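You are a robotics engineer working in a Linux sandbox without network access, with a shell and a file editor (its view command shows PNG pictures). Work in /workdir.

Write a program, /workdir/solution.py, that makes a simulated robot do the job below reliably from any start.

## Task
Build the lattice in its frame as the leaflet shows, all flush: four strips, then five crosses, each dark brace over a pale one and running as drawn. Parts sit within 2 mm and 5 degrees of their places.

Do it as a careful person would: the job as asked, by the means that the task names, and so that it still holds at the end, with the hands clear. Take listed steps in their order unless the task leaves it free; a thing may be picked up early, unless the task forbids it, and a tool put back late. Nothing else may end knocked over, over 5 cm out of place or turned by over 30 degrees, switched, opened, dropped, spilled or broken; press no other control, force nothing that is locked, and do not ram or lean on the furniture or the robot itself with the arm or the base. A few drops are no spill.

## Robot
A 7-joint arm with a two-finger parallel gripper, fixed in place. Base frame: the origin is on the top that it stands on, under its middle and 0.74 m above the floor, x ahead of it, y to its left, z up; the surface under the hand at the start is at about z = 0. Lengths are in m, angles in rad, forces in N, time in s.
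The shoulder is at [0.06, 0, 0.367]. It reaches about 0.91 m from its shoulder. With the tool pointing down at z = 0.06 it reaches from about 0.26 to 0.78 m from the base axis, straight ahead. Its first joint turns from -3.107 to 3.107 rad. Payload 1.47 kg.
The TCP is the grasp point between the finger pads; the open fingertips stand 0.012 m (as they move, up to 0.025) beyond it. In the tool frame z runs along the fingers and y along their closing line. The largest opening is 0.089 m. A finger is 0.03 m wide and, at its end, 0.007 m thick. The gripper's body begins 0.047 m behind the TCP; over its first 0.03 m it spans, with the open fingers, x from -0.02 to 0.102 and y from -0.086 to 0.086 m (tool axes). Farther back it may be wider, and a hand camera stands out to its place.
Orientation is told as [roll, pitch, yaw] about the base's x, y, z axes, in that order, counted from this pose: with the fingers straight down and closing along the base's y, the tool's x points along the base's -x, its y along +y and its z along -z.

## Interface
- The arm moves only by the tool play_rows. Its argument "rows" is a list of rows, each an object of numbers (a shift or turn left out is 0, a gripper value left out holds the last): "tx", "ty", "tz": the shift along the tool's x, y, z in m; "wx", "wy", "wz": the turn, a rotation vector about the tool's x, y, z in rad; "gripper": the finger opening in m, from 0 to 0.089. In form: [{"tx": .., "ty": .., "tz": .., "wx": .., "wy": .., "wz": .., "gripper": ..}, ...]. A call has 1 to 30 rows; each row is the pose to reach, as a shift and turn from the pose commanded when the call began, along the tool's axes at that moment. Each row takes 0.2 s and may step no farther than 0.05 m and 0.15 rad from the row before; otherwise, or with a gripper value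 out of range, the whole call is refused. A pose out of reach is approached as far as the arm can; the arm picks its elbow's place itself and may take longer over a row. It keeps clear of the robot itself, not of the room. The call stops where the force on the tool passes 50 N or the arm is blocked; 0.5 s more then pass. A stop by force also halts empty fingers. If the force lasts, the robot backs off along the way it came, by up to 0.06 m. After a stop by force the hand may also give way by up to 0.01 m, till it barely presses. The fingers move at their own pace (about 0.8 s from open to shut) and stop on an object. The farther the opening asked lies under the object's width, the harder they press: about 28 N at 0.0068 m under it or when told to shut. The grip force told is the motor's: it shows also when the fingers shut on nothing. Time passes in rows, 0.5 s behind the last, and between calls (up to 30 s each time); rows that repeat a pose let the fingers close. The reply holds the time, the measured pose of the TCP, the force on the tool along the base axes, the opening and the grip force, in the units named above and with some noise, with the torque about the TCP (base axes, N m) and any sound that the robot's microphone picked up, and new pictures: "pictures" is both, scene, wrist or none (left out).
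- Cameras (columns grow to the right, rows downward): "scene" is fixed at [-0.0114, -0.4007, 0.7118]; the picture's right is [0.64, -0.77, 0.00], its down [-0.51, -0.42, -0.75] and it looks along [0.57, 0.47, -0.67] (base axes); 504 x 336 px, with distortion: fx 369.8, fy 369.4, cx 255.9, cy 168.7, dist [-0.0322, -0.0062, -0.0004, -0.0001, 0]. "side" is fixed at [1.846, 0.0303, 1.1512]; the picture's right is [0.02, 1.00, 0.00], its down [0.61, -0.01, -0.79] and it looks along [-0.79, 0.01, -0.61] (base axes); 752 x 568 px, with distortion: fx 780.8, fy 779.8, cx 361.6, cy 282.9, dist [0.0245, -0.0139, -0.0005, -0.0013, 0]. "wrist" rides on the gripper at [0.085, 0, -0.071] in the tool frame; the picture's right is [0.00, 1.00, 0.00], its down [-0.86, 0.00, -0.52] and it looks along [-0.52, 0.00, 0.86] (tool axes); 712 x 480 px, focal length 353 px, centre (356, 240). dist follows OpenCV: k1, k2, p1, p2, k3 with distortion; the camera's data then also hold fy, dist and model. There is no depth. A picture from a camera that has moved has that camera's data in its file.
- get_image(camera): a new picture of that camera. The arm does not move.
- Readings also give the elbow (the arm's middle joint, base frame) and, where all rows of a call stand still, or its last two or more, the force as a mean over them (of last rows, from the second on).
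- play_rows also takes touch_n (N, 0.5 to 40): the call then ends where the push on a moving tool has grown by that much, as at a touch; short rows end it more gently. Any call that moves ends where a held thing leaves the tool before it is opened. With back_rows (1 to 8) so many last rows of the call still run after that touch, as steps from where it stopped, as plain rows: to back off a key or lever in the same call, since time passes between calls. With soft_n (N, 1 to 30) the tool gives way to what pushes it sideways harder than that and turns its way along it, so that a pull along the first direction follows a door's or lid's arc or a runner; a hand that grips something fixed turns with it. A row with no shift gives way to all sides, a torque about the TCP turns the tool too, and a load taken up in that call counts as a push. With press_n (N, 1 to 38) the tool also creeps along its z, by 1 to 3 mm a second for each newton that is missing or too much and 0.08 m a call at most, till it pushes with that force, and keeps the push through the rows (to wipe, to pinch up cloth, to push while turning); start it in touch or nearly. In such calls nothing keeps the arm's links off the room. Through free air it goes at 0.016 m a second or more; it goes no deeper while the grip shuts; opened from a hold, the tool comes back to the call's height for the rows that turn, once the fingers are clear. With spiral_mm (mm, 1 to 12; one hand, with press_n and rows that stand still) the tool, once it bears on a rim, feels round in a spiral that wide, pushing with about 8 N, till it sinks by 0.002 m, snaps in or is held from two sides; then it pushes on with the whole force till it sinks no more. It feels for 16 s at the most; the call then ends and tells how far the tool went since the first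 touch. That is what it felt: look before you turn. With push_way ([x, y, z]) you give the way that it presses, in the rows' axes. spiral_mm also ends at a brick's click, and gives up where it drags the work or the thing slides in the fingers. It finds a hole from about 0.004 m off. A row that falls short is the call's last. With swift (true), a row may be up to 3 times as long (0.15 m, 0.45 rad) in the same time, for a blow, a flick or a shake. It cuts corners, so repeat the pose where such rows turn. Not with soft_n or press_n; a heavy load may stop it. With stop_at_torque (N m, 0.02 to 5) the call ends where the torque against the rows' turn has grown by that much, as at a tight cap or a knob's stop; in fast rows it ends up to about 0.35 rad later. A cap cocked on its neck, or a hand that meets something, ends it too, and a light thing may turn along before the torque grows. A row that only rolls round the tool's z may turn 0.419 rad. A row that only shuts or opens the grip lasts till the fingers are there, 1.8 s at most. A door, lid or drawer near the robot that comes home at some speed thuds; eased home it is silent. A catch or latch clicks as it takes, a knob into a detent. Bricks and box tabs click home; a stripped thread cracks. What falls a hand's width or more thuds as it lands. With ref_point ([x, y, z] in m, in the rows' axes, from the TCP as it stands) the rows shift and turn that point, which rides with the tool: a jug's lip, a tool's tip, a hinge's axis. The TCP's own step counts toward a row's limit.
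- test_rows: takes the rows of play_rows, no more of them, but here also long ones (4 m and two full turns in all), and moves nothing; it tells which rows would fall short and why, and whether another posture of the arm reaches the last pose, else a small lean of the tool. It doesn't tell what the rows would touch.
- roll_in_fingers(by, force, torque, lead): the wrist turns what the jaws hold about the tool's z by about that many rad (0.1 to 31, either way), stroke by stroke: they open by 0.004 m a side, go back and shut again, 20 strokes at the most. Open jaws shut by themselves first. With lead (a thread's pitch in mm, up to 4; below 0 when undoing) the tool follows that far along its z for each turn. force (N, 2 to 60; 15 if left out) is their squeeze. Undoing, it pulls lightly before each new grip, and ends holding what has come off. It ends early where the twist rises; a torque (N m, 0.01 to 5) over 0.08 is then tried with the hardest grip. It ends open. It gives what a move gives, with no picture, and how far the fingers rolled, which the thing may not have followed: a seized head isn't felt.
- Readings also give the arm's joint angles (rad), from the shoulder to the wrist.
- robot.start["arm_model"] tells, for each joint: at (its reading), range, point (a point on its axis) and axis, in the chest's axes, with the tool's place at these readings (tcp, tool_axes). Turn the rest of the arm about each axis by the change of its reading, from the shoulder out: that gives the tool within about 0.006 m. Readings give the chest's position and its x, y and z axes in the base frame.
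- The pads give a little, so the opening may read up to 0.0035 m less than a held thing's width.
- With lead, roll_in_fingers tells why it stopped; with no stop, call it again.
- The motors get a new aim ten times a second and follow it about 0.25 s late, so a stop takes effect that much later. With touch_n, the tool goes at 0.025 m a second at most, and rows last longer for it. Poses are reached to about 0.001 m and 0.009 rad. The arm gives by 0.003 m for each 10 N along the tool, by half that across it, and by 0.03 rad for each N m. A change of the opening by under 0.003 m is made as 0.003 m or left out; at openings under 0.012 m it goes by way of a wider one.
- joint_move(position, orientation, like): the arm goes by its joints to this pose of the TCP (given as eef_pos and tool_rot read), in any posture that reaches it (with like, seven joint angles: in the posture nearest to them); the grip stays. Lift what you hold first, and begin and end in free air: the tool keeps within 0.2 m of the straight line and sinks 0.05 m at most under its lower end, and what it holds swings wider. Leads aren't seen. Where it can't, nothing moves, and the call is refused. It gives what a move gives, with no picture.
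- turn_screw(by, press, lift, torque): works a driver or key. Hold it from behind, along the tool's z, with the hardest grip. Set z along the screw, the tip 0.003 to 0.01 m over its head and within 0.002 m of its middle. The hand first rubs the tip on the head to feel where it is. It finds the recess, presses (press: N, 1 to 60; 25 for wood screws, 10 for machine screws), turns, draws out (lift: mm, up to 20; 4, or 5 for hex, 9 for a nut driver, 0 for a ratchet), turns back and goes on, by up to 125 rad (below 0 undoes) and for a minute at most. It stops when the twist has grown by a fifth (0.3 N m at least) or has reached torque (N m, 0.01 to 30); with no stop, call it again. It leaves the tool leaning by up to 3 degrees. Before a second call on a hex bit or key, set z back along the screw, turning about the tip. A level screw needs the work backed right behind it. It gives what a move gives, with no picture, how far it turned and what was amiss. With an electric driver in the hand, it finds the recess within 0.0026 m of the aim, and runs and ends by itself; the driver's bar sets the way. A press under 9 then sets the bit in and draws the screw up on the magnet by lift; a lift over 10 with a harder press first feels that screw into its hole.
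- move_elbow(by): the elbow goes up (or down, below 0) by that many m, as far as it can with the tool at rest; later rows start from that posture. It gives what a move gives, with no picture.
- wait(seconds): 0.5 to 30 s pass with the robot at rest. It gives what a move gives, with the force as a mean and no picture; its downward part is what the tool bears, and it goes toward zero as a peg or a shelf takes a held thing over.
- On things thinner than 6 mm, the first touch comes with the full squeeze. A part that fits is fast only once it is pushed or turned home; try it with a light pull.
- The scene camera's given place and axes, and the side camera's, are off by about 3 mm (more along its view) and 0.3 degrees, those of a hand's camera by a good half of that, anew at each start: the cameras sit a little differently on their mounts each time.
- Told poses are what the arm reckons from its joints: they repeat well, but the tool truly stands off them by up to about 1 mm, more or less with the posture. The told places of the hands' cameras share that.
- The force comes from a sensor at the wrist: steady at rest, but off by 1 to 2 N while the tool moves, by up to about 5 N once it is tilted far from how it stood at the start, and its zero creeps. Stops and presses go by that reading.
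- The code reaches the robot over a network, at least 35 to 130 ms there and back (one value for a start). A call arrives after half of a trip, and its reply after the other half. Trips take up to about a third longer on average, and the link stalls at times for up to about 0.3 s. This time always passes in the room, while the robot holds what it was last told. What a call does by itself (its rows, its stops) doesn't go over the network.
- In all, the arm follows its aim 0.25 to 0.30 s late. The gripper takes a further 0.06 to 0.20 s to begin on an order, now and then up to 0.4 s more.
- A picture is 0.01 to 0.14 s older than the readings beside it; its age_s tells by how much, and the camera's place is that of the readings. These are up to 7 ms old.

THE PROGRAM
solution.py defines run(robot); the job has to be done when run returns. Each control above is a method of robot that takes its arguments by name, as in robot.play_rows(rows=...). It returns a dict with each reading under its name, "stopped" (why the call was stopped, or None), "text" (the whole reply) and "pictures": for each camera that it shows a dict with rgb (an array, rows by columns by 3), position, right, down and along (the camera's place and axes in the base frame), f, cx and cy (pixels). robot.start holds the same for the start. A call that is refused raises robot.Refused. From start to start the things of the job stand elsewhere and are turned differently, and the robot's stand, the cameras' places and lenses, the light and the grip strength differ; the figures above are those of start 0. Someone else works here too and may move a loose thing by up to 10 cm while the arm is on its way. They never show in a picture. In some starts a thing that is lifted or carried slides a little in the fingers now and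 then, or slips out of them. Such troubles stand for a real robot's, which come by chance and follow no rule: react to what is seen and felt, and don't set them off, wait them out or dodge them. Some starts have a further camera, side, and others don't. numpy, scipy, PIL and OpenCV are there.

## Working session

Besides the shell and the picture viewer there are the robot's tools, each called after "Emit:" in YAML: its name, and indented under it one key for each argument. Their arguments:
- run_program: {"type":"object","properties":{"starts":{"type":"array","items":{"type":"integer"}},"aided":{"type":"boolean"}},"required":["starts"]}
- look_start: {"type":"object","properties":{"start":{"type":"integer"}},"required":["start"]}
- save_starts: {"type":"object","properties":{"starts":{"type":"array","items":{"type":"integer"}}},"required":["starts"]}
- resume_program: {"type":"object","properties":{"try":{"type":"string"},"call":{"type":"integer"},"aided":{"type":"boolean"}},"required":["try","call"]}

Start 0 reads:
time_s: 0.0
eef_pos: [0.4127, 0.2097, 0.353]
tool_rot: [0.002, 0.0, -0.004]
ft_force: [0.0, 0.0, 0.0]
ft_torque: [0.0, 0.0, 0.0]
gripper_width: 0.0888
grasp_force: 0.0
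joint angles: [0.897, -0.227, -0.333, 2.192, -0.079, 1.166, -2.536]
elbow: [0.0622, -0.0249, 0.6641]
chest position: [0.0, 0.0, 0.3672]
chest axes: [[1.0, -0.0002, 0.0], [0.0002, 1.0, 0.0], [0.0, 0.0, 1.0]]
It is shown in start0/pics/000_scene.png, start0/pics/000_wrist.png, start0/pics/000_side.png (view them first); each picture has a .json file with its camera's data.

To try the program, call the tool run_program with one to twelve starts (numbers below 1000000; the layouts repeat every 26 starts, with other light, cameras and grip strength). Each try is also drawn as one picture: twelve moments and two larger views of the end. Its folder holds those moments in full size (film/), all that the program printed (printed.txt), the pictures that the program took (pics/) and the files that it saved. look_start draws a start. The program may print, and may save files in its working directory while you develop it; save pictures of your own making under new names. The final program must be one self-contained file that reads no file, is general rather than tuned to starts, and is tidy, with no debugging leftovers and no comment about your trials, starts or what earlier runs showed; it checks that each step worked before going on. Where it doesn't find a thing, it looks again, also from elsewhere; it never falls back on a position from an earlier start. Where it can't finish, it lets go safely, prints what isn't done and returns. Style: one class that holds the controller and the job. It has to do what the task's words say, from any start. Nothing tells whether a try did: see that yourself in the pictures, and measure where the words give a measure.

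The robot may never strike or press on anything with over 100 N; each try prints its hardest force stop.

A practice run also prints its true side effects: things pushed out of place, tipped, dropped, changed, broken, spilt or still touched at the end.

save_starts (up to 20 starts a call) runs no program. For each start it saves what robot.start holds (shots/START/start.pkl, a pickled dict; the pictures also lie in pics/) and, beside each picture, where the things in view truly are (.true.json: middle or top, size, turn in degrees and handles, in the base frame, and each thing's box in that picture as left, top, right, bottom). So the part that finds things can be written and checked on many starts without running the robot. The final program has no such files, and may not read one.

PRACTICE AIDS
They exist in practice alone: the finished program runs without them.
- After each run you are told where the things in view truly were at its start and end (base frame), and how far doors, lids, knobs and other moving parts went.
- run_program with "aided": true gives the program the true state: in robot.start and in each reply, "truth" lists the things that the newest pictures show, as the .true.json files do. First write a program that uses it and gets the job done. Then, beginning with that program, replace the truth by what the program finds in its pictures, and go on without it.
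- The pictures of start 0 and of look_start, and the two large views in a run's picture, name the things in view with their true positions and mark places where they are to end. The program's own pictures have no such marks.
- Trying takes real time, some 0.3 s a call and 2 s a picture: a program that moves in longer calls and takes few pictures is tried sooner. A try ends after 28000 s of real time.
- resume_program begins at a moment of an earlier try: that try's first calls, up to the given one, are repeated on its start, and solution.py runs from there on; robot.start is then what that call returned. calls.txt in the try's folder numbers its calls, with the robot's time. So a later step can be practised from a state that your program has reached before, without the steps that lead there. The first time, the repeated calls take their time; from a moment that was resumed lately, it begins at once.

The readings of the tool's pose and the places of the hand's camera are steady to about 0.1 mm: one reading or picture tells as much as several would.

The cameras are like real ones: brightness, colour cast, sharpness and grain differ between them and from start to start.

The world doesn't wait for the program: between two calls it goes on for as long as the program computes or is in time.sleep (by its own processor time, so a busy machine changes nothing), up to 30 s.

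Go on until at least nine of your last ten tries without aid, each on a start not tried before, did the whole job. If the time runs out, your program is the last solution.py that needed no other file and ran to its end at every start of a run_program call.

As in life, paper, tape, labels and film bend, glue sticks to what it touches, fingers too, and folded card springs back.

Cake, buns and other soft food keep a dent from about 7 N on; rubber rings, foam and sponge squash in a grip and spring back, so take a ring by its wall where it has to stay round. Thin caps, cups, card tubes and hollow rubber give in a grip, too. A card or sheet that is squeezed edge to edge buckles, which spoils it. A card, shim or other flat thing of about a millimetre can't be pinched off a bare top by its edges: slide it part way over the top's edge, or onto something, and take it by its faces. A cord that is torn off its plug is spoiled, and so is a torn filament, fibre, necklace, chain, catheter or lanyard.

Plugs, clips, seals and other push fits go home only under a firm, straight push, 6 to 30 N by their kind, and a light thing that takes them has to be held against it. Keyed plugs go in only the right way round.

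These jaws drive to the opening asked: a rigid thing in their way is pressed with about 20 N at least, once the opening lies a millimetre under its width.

```bash
cd /workdir; ls -laR . | head -50; cat start0/pics/*.json; nproc; free -g
```

```text
.:
total 16
drwxr-xr-x  4 agent agent 4096 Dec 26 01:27 .
drwxr-xr-x 22 root  root  4096 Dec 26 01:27 ..
drwxr-xr-x  2 agent agent 4096 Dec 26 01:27 pics
drwxr-xr-x  3 agent agent 4096 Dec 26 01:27 start0

./pics:
total 8
drwxr-xr-x 2 agent agent 4096 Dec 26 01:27 .
drwxr-xr-x 4 agent agent 4096 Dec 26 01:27 ..

./start0:
total 12
drwxr-xr-x 3 agent agent 4096 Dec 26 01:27 .
drwxr-xr-x 4 agent agent 4096 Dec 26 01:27 ..
drwxr-xr-x 2 agent agent 4096 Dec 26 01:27 pics

./start0/pics:
total 1476
drwxr-xr-x 2 agent agent   4096 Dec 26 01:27 .
drwxr-xr-x 3 agent agent   4096 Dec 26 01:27 ..
-rw-r--r-- 1 agent agent    281 Jan  1  1970 000_scene.json
-rw-r--r-- 1 agent agent 282812 Jan  1  1970 000_scene.png
-rw-r--r-- 1 agent agent    276 Jan  1  1970 000_side.json
-rw-r--r-- 1 agent agent 675225 Jan  1  1970 000_side.png
-rw-r--r-- 1 agent agent    196 Jan  1  1970 000_wrist.json
-rw-r--r-- 1 agent agent 525929 Jan  1  1970 000_wrist.png
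{"position": [-0.0114, -0.4007, 0.7118], "right": [0.6372, -0.7707, 0.0], "down": [-0.5139, -0.4248, -0.7453], "along": [0.5744, 0.4749, -0.6667], "f": 369.8, "cx": 255.9, "cy": 168.7, "fy": 369.4, "dist": [-0.0322, -0.0062, -0.0004, -0.0001, 0], "model": "radial", "age_s": 0.061}{"position": [1.846, 0.0303, 1.1512], "right": [0.0186, 0.9998, 0.0], "down": [0.6145, -0.0114, -0.7888], "along": [-0.7887, 0.0147, -0.6146], "f": 780.8, "cx": 361.6, "cy": 282.9, "fy": 779.8, "dist": [0.0245, -0.0139, -0.0005, -0.0013, 0], "model": "radial", "age_s": 0.105}{"position": [0.3273, 0.2099, 0.4235], "right": [0.0025, 1.0, 0.0004], "down": [0.8559, -0.0023, 0.5171], "along": [0.5171, -0.0009, -0.8559], "f": 353.2, "cx": 356.0, "cy": 240.0, "age_s": 0.029}2
               total        used        free      shared  buff/cache   available
Mem:               3           0           3           0           0           3
Swap:              0           0           0
```

View /workdir/start0/pics/000_scene.png

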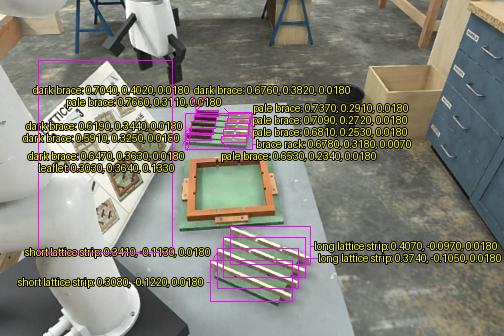

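View /workdir/start0/pics/000_wrist.png

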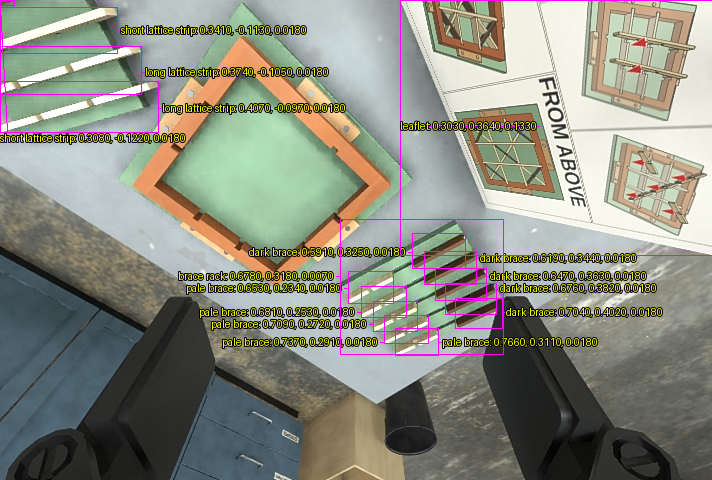

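View /workdir/start0/pics/000_side.png

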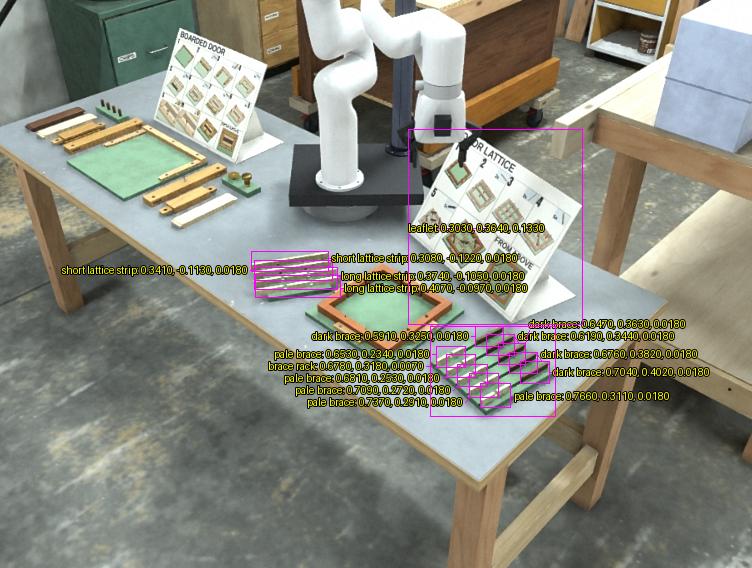

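Emit:
save_starts:
  starts: [0,1,2,3,4,5,6,7,8,9,10,11,12]

```text
shots/0: start.pkl, pics/000_scene.true.json, pics/000_wrist.true.json, pics/000_side.true.json
shots/1: start.pkl, pics/000_scene.true.json, pics/000_wrist.true.json, pics/000_side.true.json
shots/2: start.pkl, pics/000_scene.true.json, pics/000_wrist.true.json, pics/000_side.true.json
shots/3: start.pkl, pics/000_scene.true.json, pics/000_wrist.true.json, pics/000_side.true.json
shots/4: start.pkl, pics/000_scene.true.json, pics/000_wrist.true.json, pics/000_side.true.json
start 5: the simulator could not run this start; take another
shots/6: start.pkl, pics/000_scene.true.json, pics/000_wrist.true.json, pics/000_side.true.json
shots/7: start.pkl, pics/000_scene.true.json, pics/000_wrist.true.json, pics/000_side.true.json
shots/8: start.pkl, pics/000_scene.true.json, pics/000_wrist.true.json, pics/000_side.true.json
shots/9: start.pkl, pics/000_scene.true.json, pics/000_wrist.true.json, pics/000_side.true.json
shots/10: start.pkl, pics/000_scene.true.json, pics/000_wrist.true.json, pics/000_side.true.json
shots/11: start.pkl, pics/000_scene.true.json, pics/000_wrist.true.json, pics/000_side.true.json
shots/12: start.pkl, pics/000_scene.true.json, pics/000_wrist.true.json, pics/000_side.true.json
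```

Emit:
look_start:
  start: 1

```text
time_s: 0.0
eef_pos: [0.4943, -0.0261, 0.3516]
tool_rot: [0.0, 0.0, 0.0]
ft_force: [0.0, 0.0, 0.0]
ft_torque: [0.0, 0.0, 0.0]
gripper_width: 0.0888
grasp_force: 0.0
joint angles: [1.646, -1.0, -1.204, 2.035, -0.906, 1.599, -2.485]
elbow: [0.127, -0.2322, 0.5411]
chest position: [0.0, -0.0001, 0.3669]
chest axes: [[1.0, -0.0002, 0.0], [0.0002, 1.0, 0.0], [0.0, 0.0, 1.0]]
pictures: runs/002_start1/pics/000_scene.png, runs/002_start1/pics/000_wrist.png, runs/002_start1/pics/000_side.png
```

```bash
cd /workdir; ls -R shots/0 runs; cat shots/0/pics/000_side.true.json; echo; python3 -c "
import pickle
s=pickle.load(open('shots/0/start.pkl','rb'))
for k,v in s.items():
    if k=='pictures':
        for c,p in v.items(): print(c,{a:(b if a!='rgb' else b.shape) for a,b in p.items()})
    else: print(k,v)
"; python3 -c "import cv2,scipy,numpy,sys;print(cv2.__version__,scipy.__version__,numpy.__version__,sys.version)"; pip list 2>/dev/null
```

```text
runs:
002_start1

runs/002_start1:
pics

runs/002_start1/pics:
000_scene.json
000_scene.png
000_side.json
000_side.png
000_wrist.json
000_wrist.png

shots/0:
pics
start.pkl

shots/0/pics:
000_scene.json
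000_scene.png
000_scene.true.json
000_side.json
000_side.png
000_side.true.json
000_wrist.json
000_wrist.png
000_wrist.true.json
{"time_s": 0.0, "things": [{"name": "long lattice strip", "centre": [0.407, -0.097, 0.018], "size": [0.199, 0.006, 0.02], "yaw": 104.0, "tilt": 0, "foot_top_z": [0.008, 0.028], "box": [255, 275, 340, 297]}, {"name": "long lattice strip", "centre": [0.374, -0.105, 0.018], "size": [0.199, 0.006, 0.02], "yaw": 104.0, "tilt": 0, "foot_top_z": [0.008, 0.028], "box": [254, 267, 337, 289]}, {"name": "short lattice strip", "centre": [0.341, -0.113, 0.018], "size": [0.189, 0.006, 0.02], "yaw": 104.0, "tilt": 0, "foot_top_z": [0.008, 0.028], "box": [254, 260, 332, 280]}, {"name": "short lattice strip", "centre": [0.308, -0.122, 0.018], "size": [0.189, 0.006, 0.02], "yaw": 104.0, "tilt": 0, "foot_top_z": [0.008, 0.028], "box": [251, 251, 328, 271]}, {"name": "pale brace", "centre": [0.653, 0.234, 0.018], "size": [0.077, 0.006, 0.02], "yaw": 124.0, "tilt": 0, "foot_top_z": [0.008, 0.028], "box": [436, 346, 465, 367]}, {"name": "pale brace", "centre": [0.681, 0.253, 0.018], "size": [0.077, 0.006, 0.02], "yaw": 124.0, "tilt": 0, "foot_top_z": [0.008, 0.028], "box": [446, 354, 475, 377]}, {"name": "pale brace", "centre": [0.709, 0.272, 0.018], "size": [0.077, 0.006, 0.02], "yaw": 124.0, "tilt": 0, "foot_top_z": [0.008, 0.028], "box": [457, 364, 487, 386]}, {"name": "pale brace", "centre": [0.737, 0.291, 0.018], "size": [0.077, 0.006, 0.02], "yaw": 124.0, "tilt": 0, "foot_top_z": [0.008, 0.028], "box": [469, 373, 498, 397]}, {"name": "pale brace", "centre": [0.766, 0.311, 0.018], "size": [0.077, 0.006, 0.02], "yaw": 124.0, "tilt": 0, "foot_top_z": [0.008, 0.028], "box": [480, 383, 510, 407]}, {"name": "dark brace", "centre": [0.591, 0.325, 0.018], "size": [0.077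, 0.006, 0.02], "yaw": 124.0, "tilt": 0, "foot_top_z": [0.008, 0.028], "box": [475, 326, 503, 346]}, {"name": "dark brace", "centre": [0.619, 0.344, 0.018], "size": [0.077, 0.006, 0.02], "yaw": 124.0, "tilt": 0, "foot_top_z": [0.008, 0.028], "box": [486, 334, 514, 355]}, {"name": "dark brace", "centre": [0.647, 0.363, 0.018], "size": [0.077, 0.006, 0.02], "yaw": 124.0, "tilt": 0, "foot_top_z": [0.008, 0.028], "box": [498, 343, 525, 364]}, {"name": "dark brace", "centre": [0.676, 0.382, 0.018], "size": [0.077, 0.006, 0.02], "yaw": 124.0, "tilt": 0, "foot_top_z": [0.008, 0.028], "box": [509, 352, 537, 373]}, {"name": "dark brace", "centre": [0.704, 0.402, 0.018], "size": [0.077, 0.006, 0.02], "yaw": 124.0, "tilt": 0, "foot_top_z": [0.008, 0.028], "box": [520, 361, 549, 383]}, {"name": "leaflet", "centre": [0.303, 0.364, 0.133], "size": [0.42, 0.193, 0.265], "yaw": 30.0, "tilt": 0, "foot_top_z": [0.0, 0.265], "box": [408, 129, 582, 324]}, {"name": "brace rack", "centre": [0.678, 0.318, 0.007], "size": [0.174, 0.19, 0.014], "yaw": 34.0, "tilt": 0, "foot_top_z": [0.0, 0.014], "box": [430, 326, 555, 416]}]}
stopped None
text time_s: 0.0
eef_pos: [0.4127, 0.2097, 0.353]
tool_rot: [0.002, 0.0, -0.004]
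ft_force: [0.0, 0.0, 0.0]
ft_torque: [0.0, 0.0, 0.0]
gripper_width: 0.0888
grasp_force: 0.0
joint angles: [0.897, -0.227, -0.333, 2.192, -0.079, 1.166, -2.536]
elbow: [0.0622, -0.0249, 0.6641]
chest position: [0.0, 0.0, 0.3672]
chest axes: [[1.0, -0.0002, 0.0], [0.0002, 1.0, 0.0], [0.0, 0.0, 1.0]]
time_s 0.0
eef_pos [0.4127, 0.2097, 0.353]
tool_rot [0.002, 0.0, -0.004]
ft_force [0.0, 0.0, 0.0]
ft_torque [0.0, 0.0, 0.0]
gripper_width 0.0888
grasp_force 0.0
joint angles [0.897, -0.227, -0.333, 2.192, -0.079, 1.166, -2.536]
elbow [0.0622, -0.0249, 0.6641]
chest position [0.0, 0.0, 0.3672]
chest axes [[1.0, -0.0002, 0.0], [0.0002, 1.0, 0.0], [0.0, 0.0, 1.0]]
scene {'position': array([-0.0114, -0.4007,  0.7118]), 'right': array([ 0.6372, -0.7707,  0.    ]), 'down': array([-0.5139, -0.4248, -0.7453]), 'along': array([ 0.5744,  0.4749, -0.6667]), 'f': 369.8, 'cx': 255.9, 'cy': 168.7, 'fy': 369.4, 'dist': array([-0.0322, -0.0062, -0.0004, -0.0001,  0.    ]), 'model': 'radial', 'age_s': 0.061, 'rgb': (336, 504, 3)}
wrist {'position': array([0.3273, 0.2099, 0.4235]), 'right': array([2.5e-03, 1.0e+00, 4.0e-04]), 'down': array([ 0.8559, -0.0023,  0.5171]), 'along': array([ 0.5171, -0.0009, -0.8559]), 'f': 353.2, 'cx': 356.0, 'cy': 240.0, 'age_s': 0.029, 'rgb': (480, 712, 3)}
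side {'position': array([1.846 , 0.0303, 1.1512]), 'right': array([0.0186, 0.9998, 0.    ]), 'down': array([ 0.6145, -0.0114, -0.7888]), 'along': array([-0.7887,  0.0147, -0.6146]), 'f': 780.8, 'cx': 361.6, 'cy': 282.9, 'fy': 779.8, 'dist': array([ 0.0245, -0.0139, -0.0005, -0.0013,  0.    ]), 'model': 'radial', 'age_s': 0.105, 'rgb': (568, 752, 3)}
arm_model {'at': [0.89658, -0.22724, -0.33266, 2.19161, -0.07924, 1.16605, -2.53544], 'range': [[-3.05433, 3.05433], [-2.02458, 2.05949], [-3.05433, 3.05433], [-0.05236, 3.15905], [-3.05433, 3.05433], [-1.65806, 3.10669], [-3.05433, 3.05433]], 'point': [[0.06, 0.0, 0.0], [0.06, 0.0, 0.0], [0.0188, -0.0516, 0.2855], [0.0624, -0.0245, 0.2967], [0.3502, 0.1663, 0.233], [0.3502, 0.1663, 0.233], [0.4127, 0.2095, 0.136]], 'axis': [[0.0, 0.0, 1.0], [-0.7812, 0.6243, 0.0], [-0.1407, -0.176, 0.9743], [-0.5398, 0.8386, 0.0736], [0.757, 0.5218, -0.3934], [-0.5672, 0.8236, 0.0009], [-0.0002, 0.0009, -1.0]], 'slides': [False, False, False, False, False, False, False], 'tcp': [0.4127, 0.2097, -0.0138], 'tool_axes': [[-1.0, 0.003, 0.0002], [0.003, 1.0, 0.0009], [-0.0002, 0.0009, -1.0]]}
4.12.0 1.16.1 2.3.5 3.13.15 (main, Aug  5 2026, 12:25:43) [GCC 15.3.0]
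```

View /workdir/shots/0/pics/000_side.png

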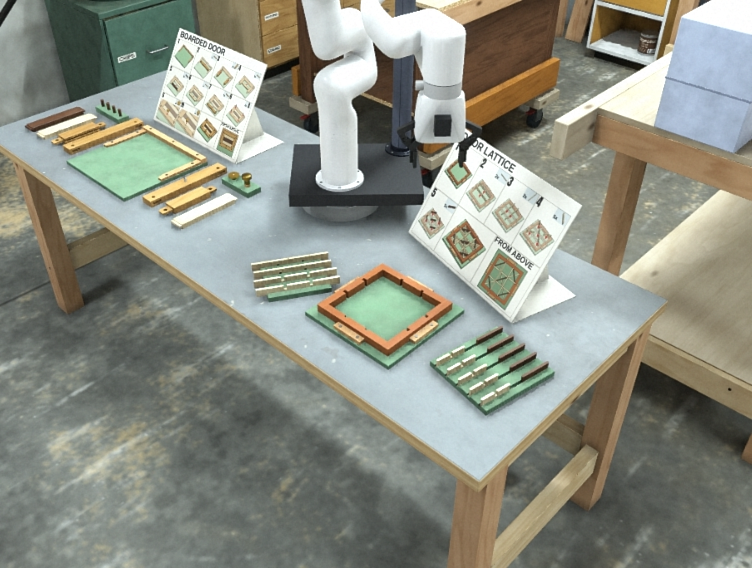

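View /workdir/shots/0/pics/000_wrist.png

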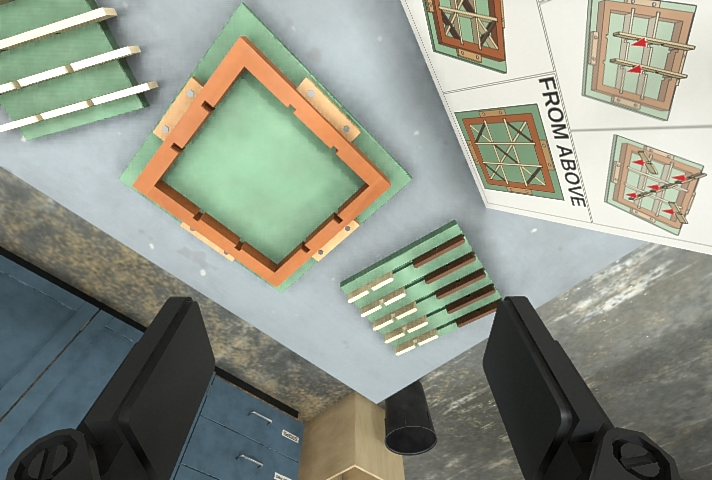

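```bash
cd /workdir; mkdir -p v; cat > mont.py <<'E'
import cv2, numpy as np, sys
def mont(files,out,cols=3,scale=1.0,labels=None):
    ims=[]
    for i,f in enumerate(files):
        im=cv2.imread(f) if isinstance(f,str) else f.copy()
        if scale!=1: im=cv2.resize(im,None,fx=scale,fy=scale,interpolation=cv2.INTER_AREA if scale<1 else cv2.INTER_CUBIC)
        l=labels[i] if labels else (f if isinstance(f,str) else '')
        cv2.putText(im,str(l),(3,14),0,0.45,(0,255,255),1)
        ims.append(im)
    h=max(i.shape[0] for i in ims); w=max(i.shape[1] for i in ims)
    rows=(len(ims)+cols-1)//cols
    M=np.zeros((rows*h,cols*w,3),np.uint8)
    for k,im in enumerate(ims):
        M[k//cols*h:k//cols*h+im.shape[0],k%cols*w:k%cols*w+im.shape[1]]=im
    cv2.imwrite(out,M)
if __name__=='__main__':
    mont(sys.argv[4:],sys.argv[1],int(sys.argv[2]),float(sys.argv[3]))
E
python3 mont.py v/a.png 3 0.8 shots/{0,1,2,3,4,6,7,8,9,10,11,12}/pics/000_side.png; python3 mont.py v/b.png 3 1 shots/{0,1,2,3,4,6,7,8,9,10,11,12}/pics/000_scene.png
```

```text
(no output)
```

View /workdir/v/a.png

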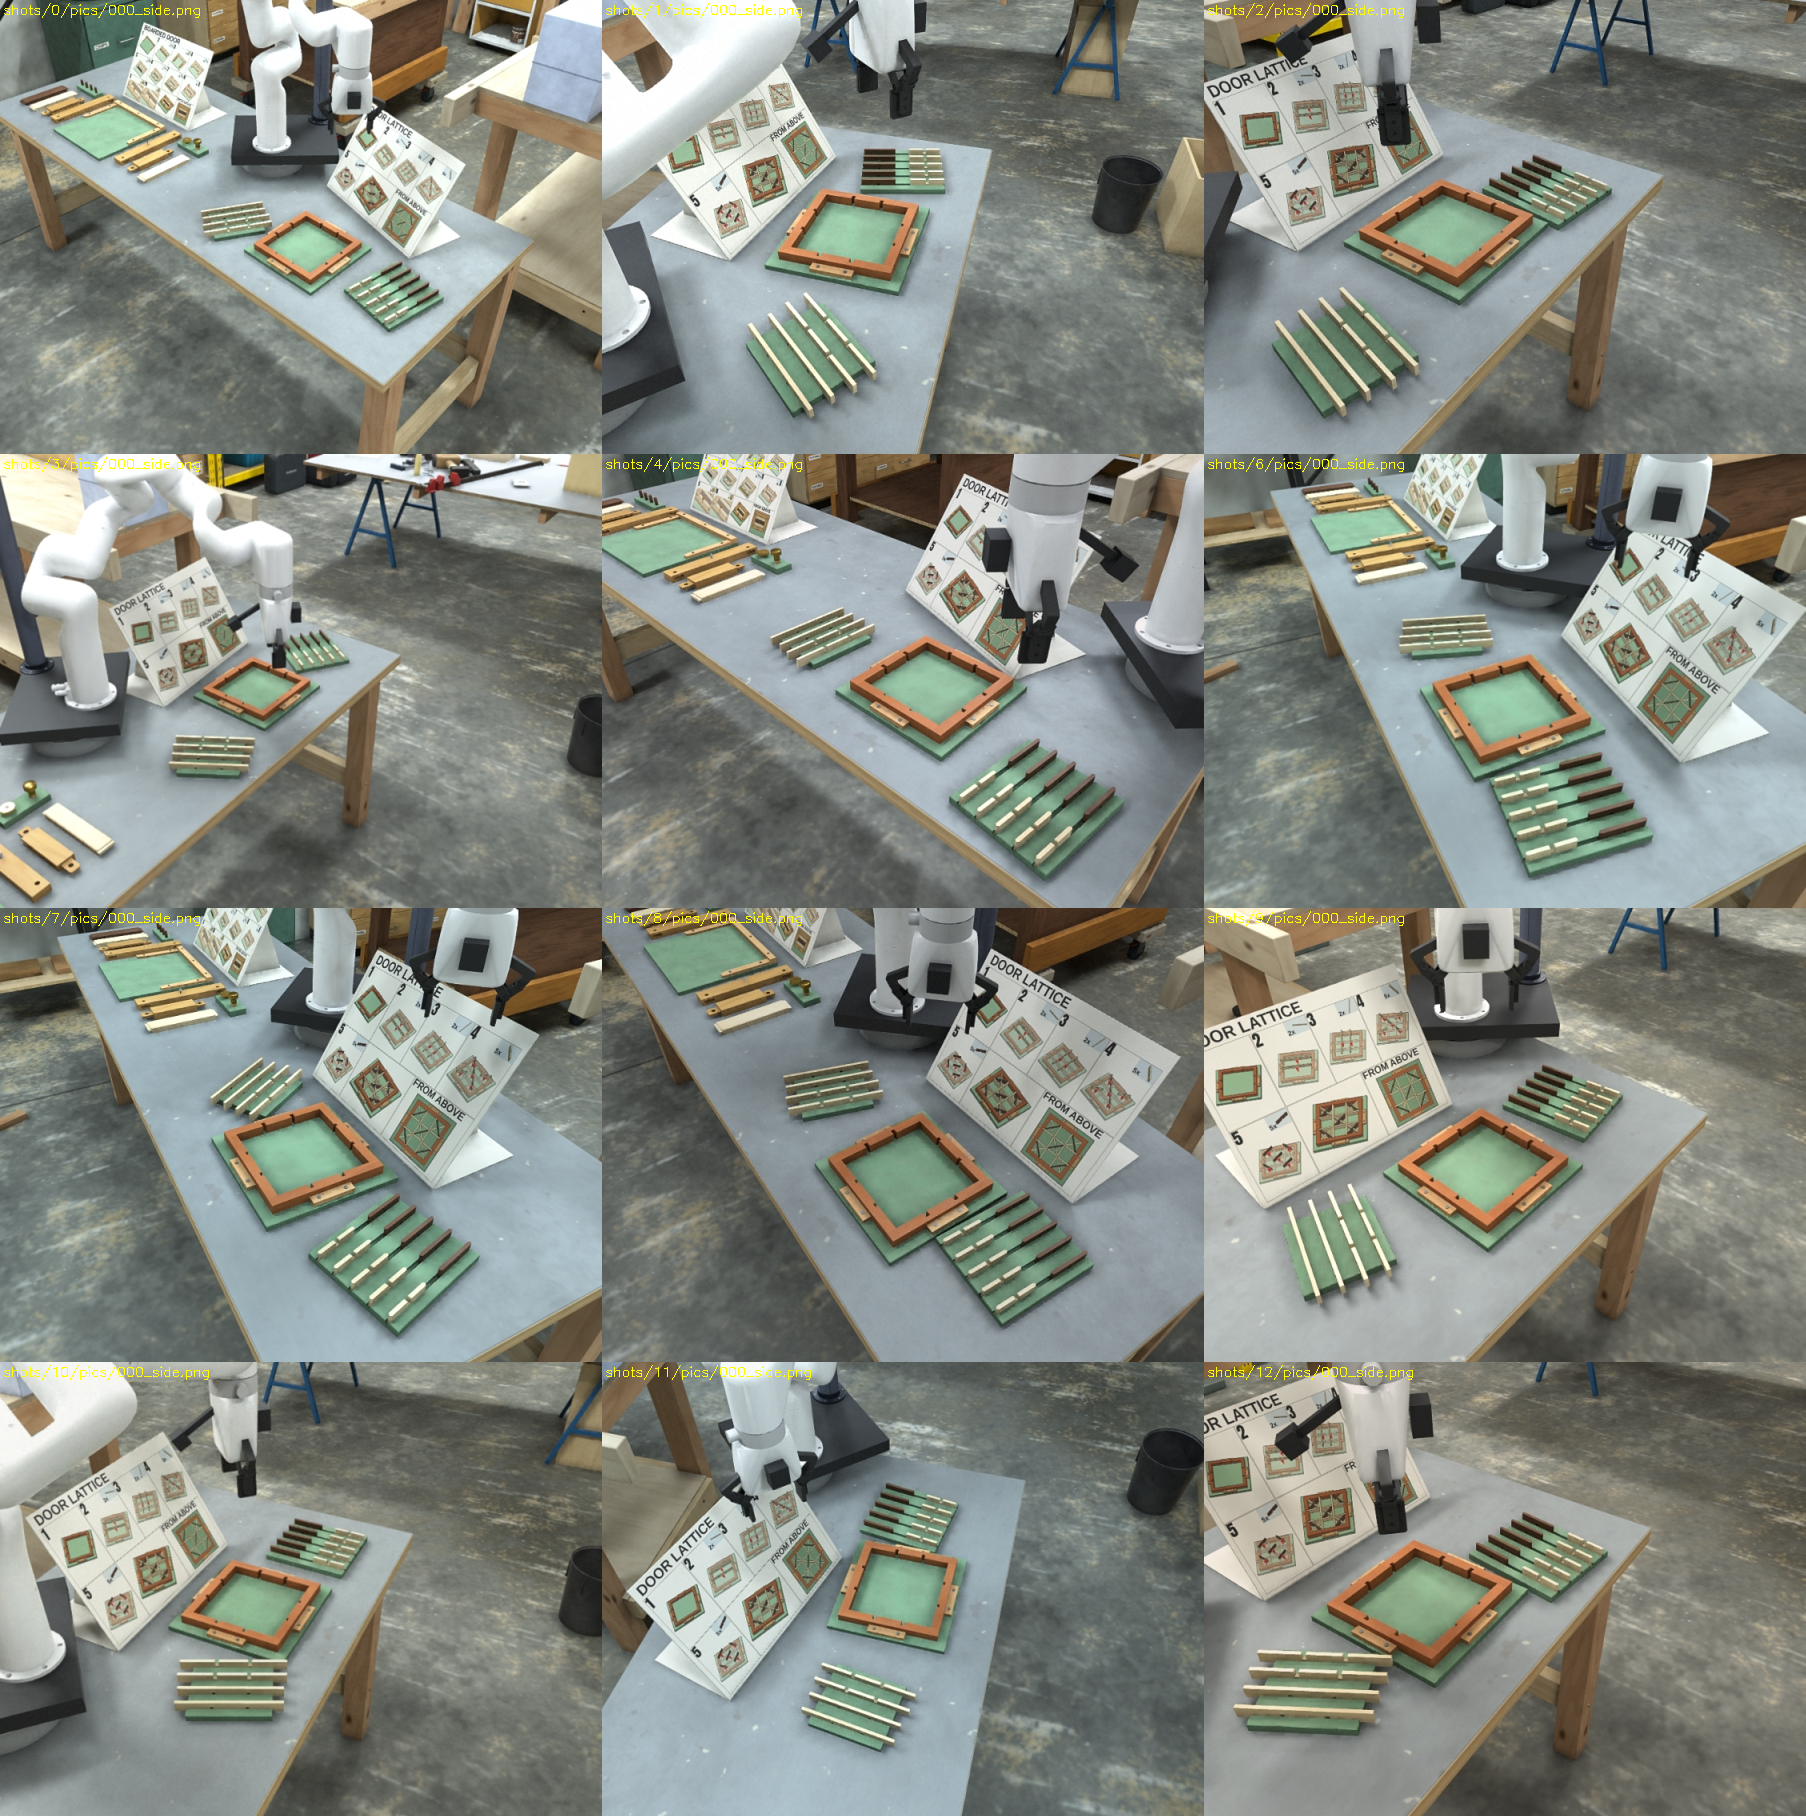

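View /workdir/v/b.png

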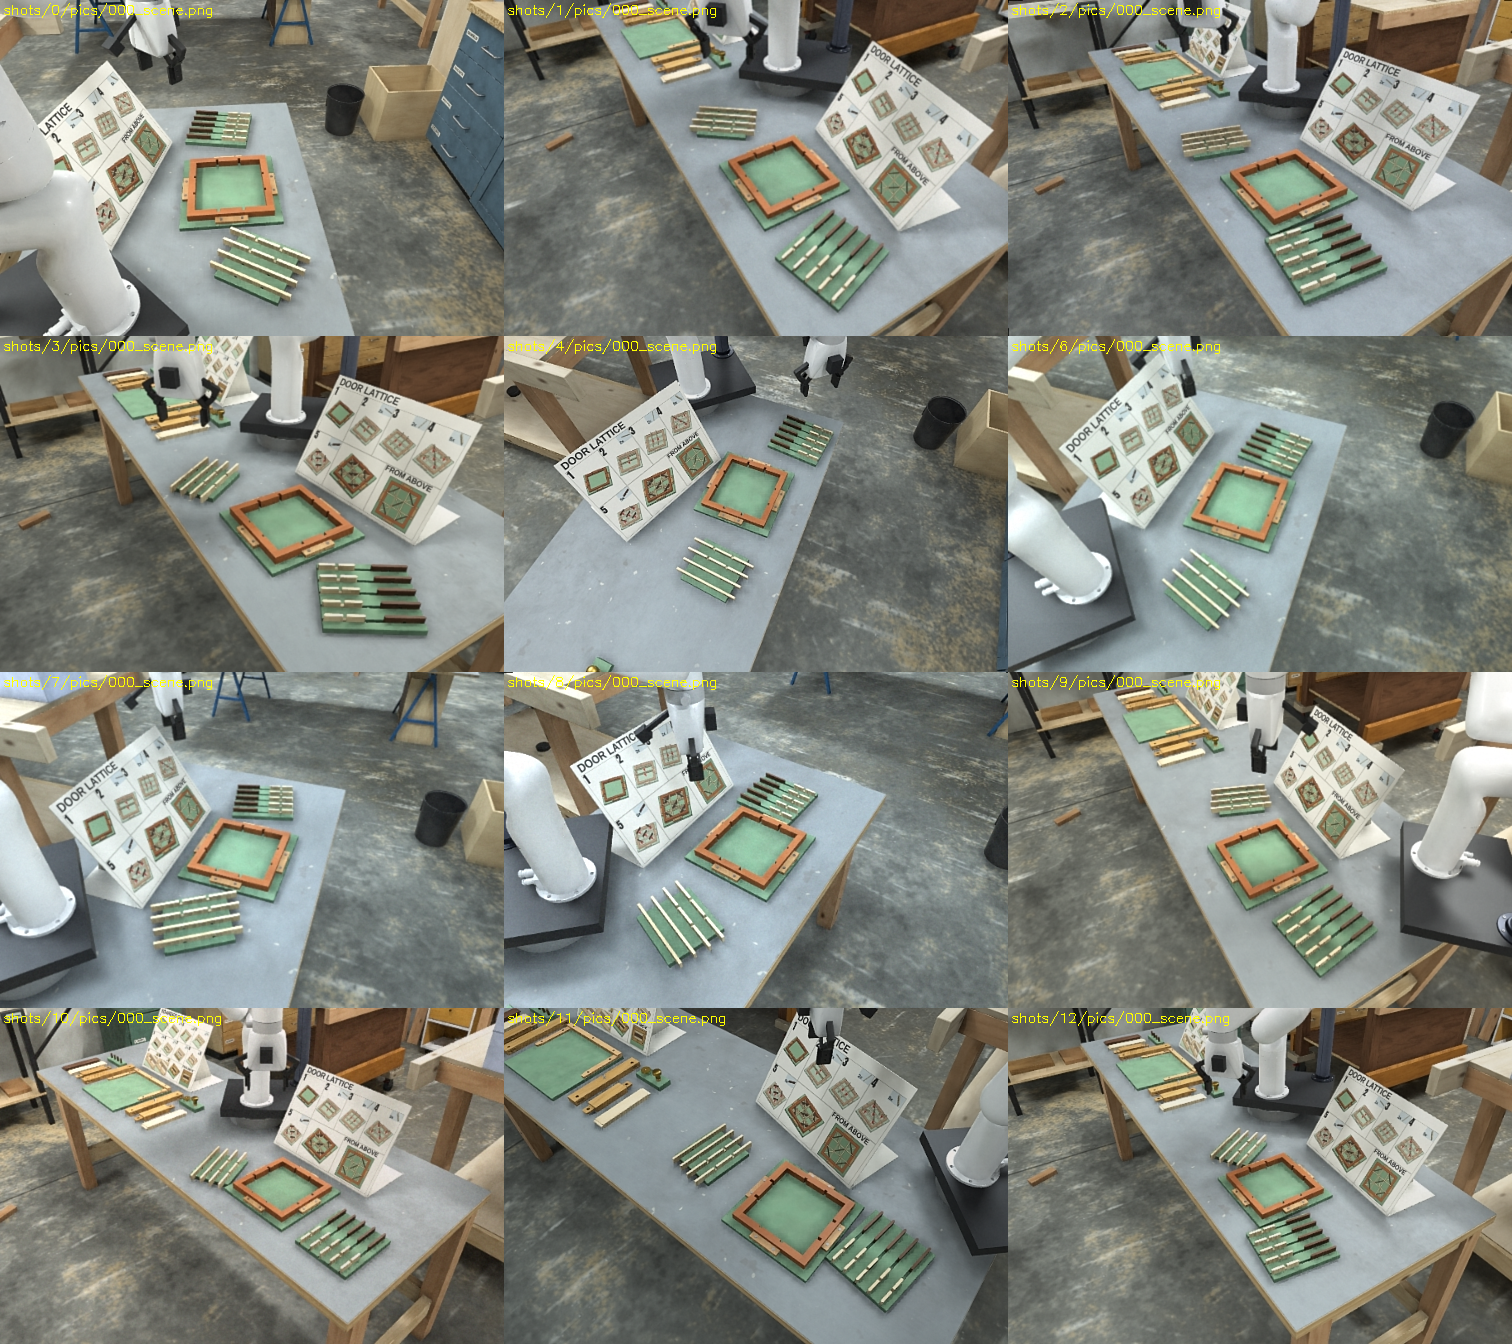

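Emit:
save_starts:
  starts: [13,14,15,16,17,18,19,20,21,22,23,24,25]

```text
shots/13: start.pkl, pics/000_scene.true.json, pics/000_wrist.true.json, pics/000_side.true.json
shots/14: start.pkl, pics/000_scene.true.json, pics/000_wrist.true.json, pics/000_side.true.json
shots/15: start.pkl, pics/000_scene.true.json, pics/000_wrist.true.json, pics/000_side.true.json
shots/16: start.pkl, pics/000_scene.true.json, pics/000_wrist.true.json, pics/000_side.true.json
shots/17: start.pkl, pics/000_scene.true.json, pics/000_wrist.true.json, pics/000_side.true.json
shots/18: start.pkl, pics/000_scene.true.json, pics/000_wrist.true.json, pics/000_side.true.json
start 19: the simulator could not run this start; take another
shots/20: start.pkl, pics/000_scene.true.json, pics/000_wrist.true.json, pics/000_side.true.json
shots/21: start.pkl, pics/000_scene.true.json, pics/000_wrist.true.json, pics/000_side.true.json
shots/22: start.pkl, pics/000_scene.true.json, pics/000_wrist.true.json, pics/000_side.true.json
shots/23: start.pkl, pics/000_scene.true.json, pics/000_wrist.true.json, pics/000_side.true.json
shots/24: start.pkl, pics/000_scene.true.json, pics/000_wrist.true.json, pics/000_side.true.json
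shots/25: start.pkl, pics/000_scene.true.json, pics/000_wrist.true.json, pics/000_side.true.json
```

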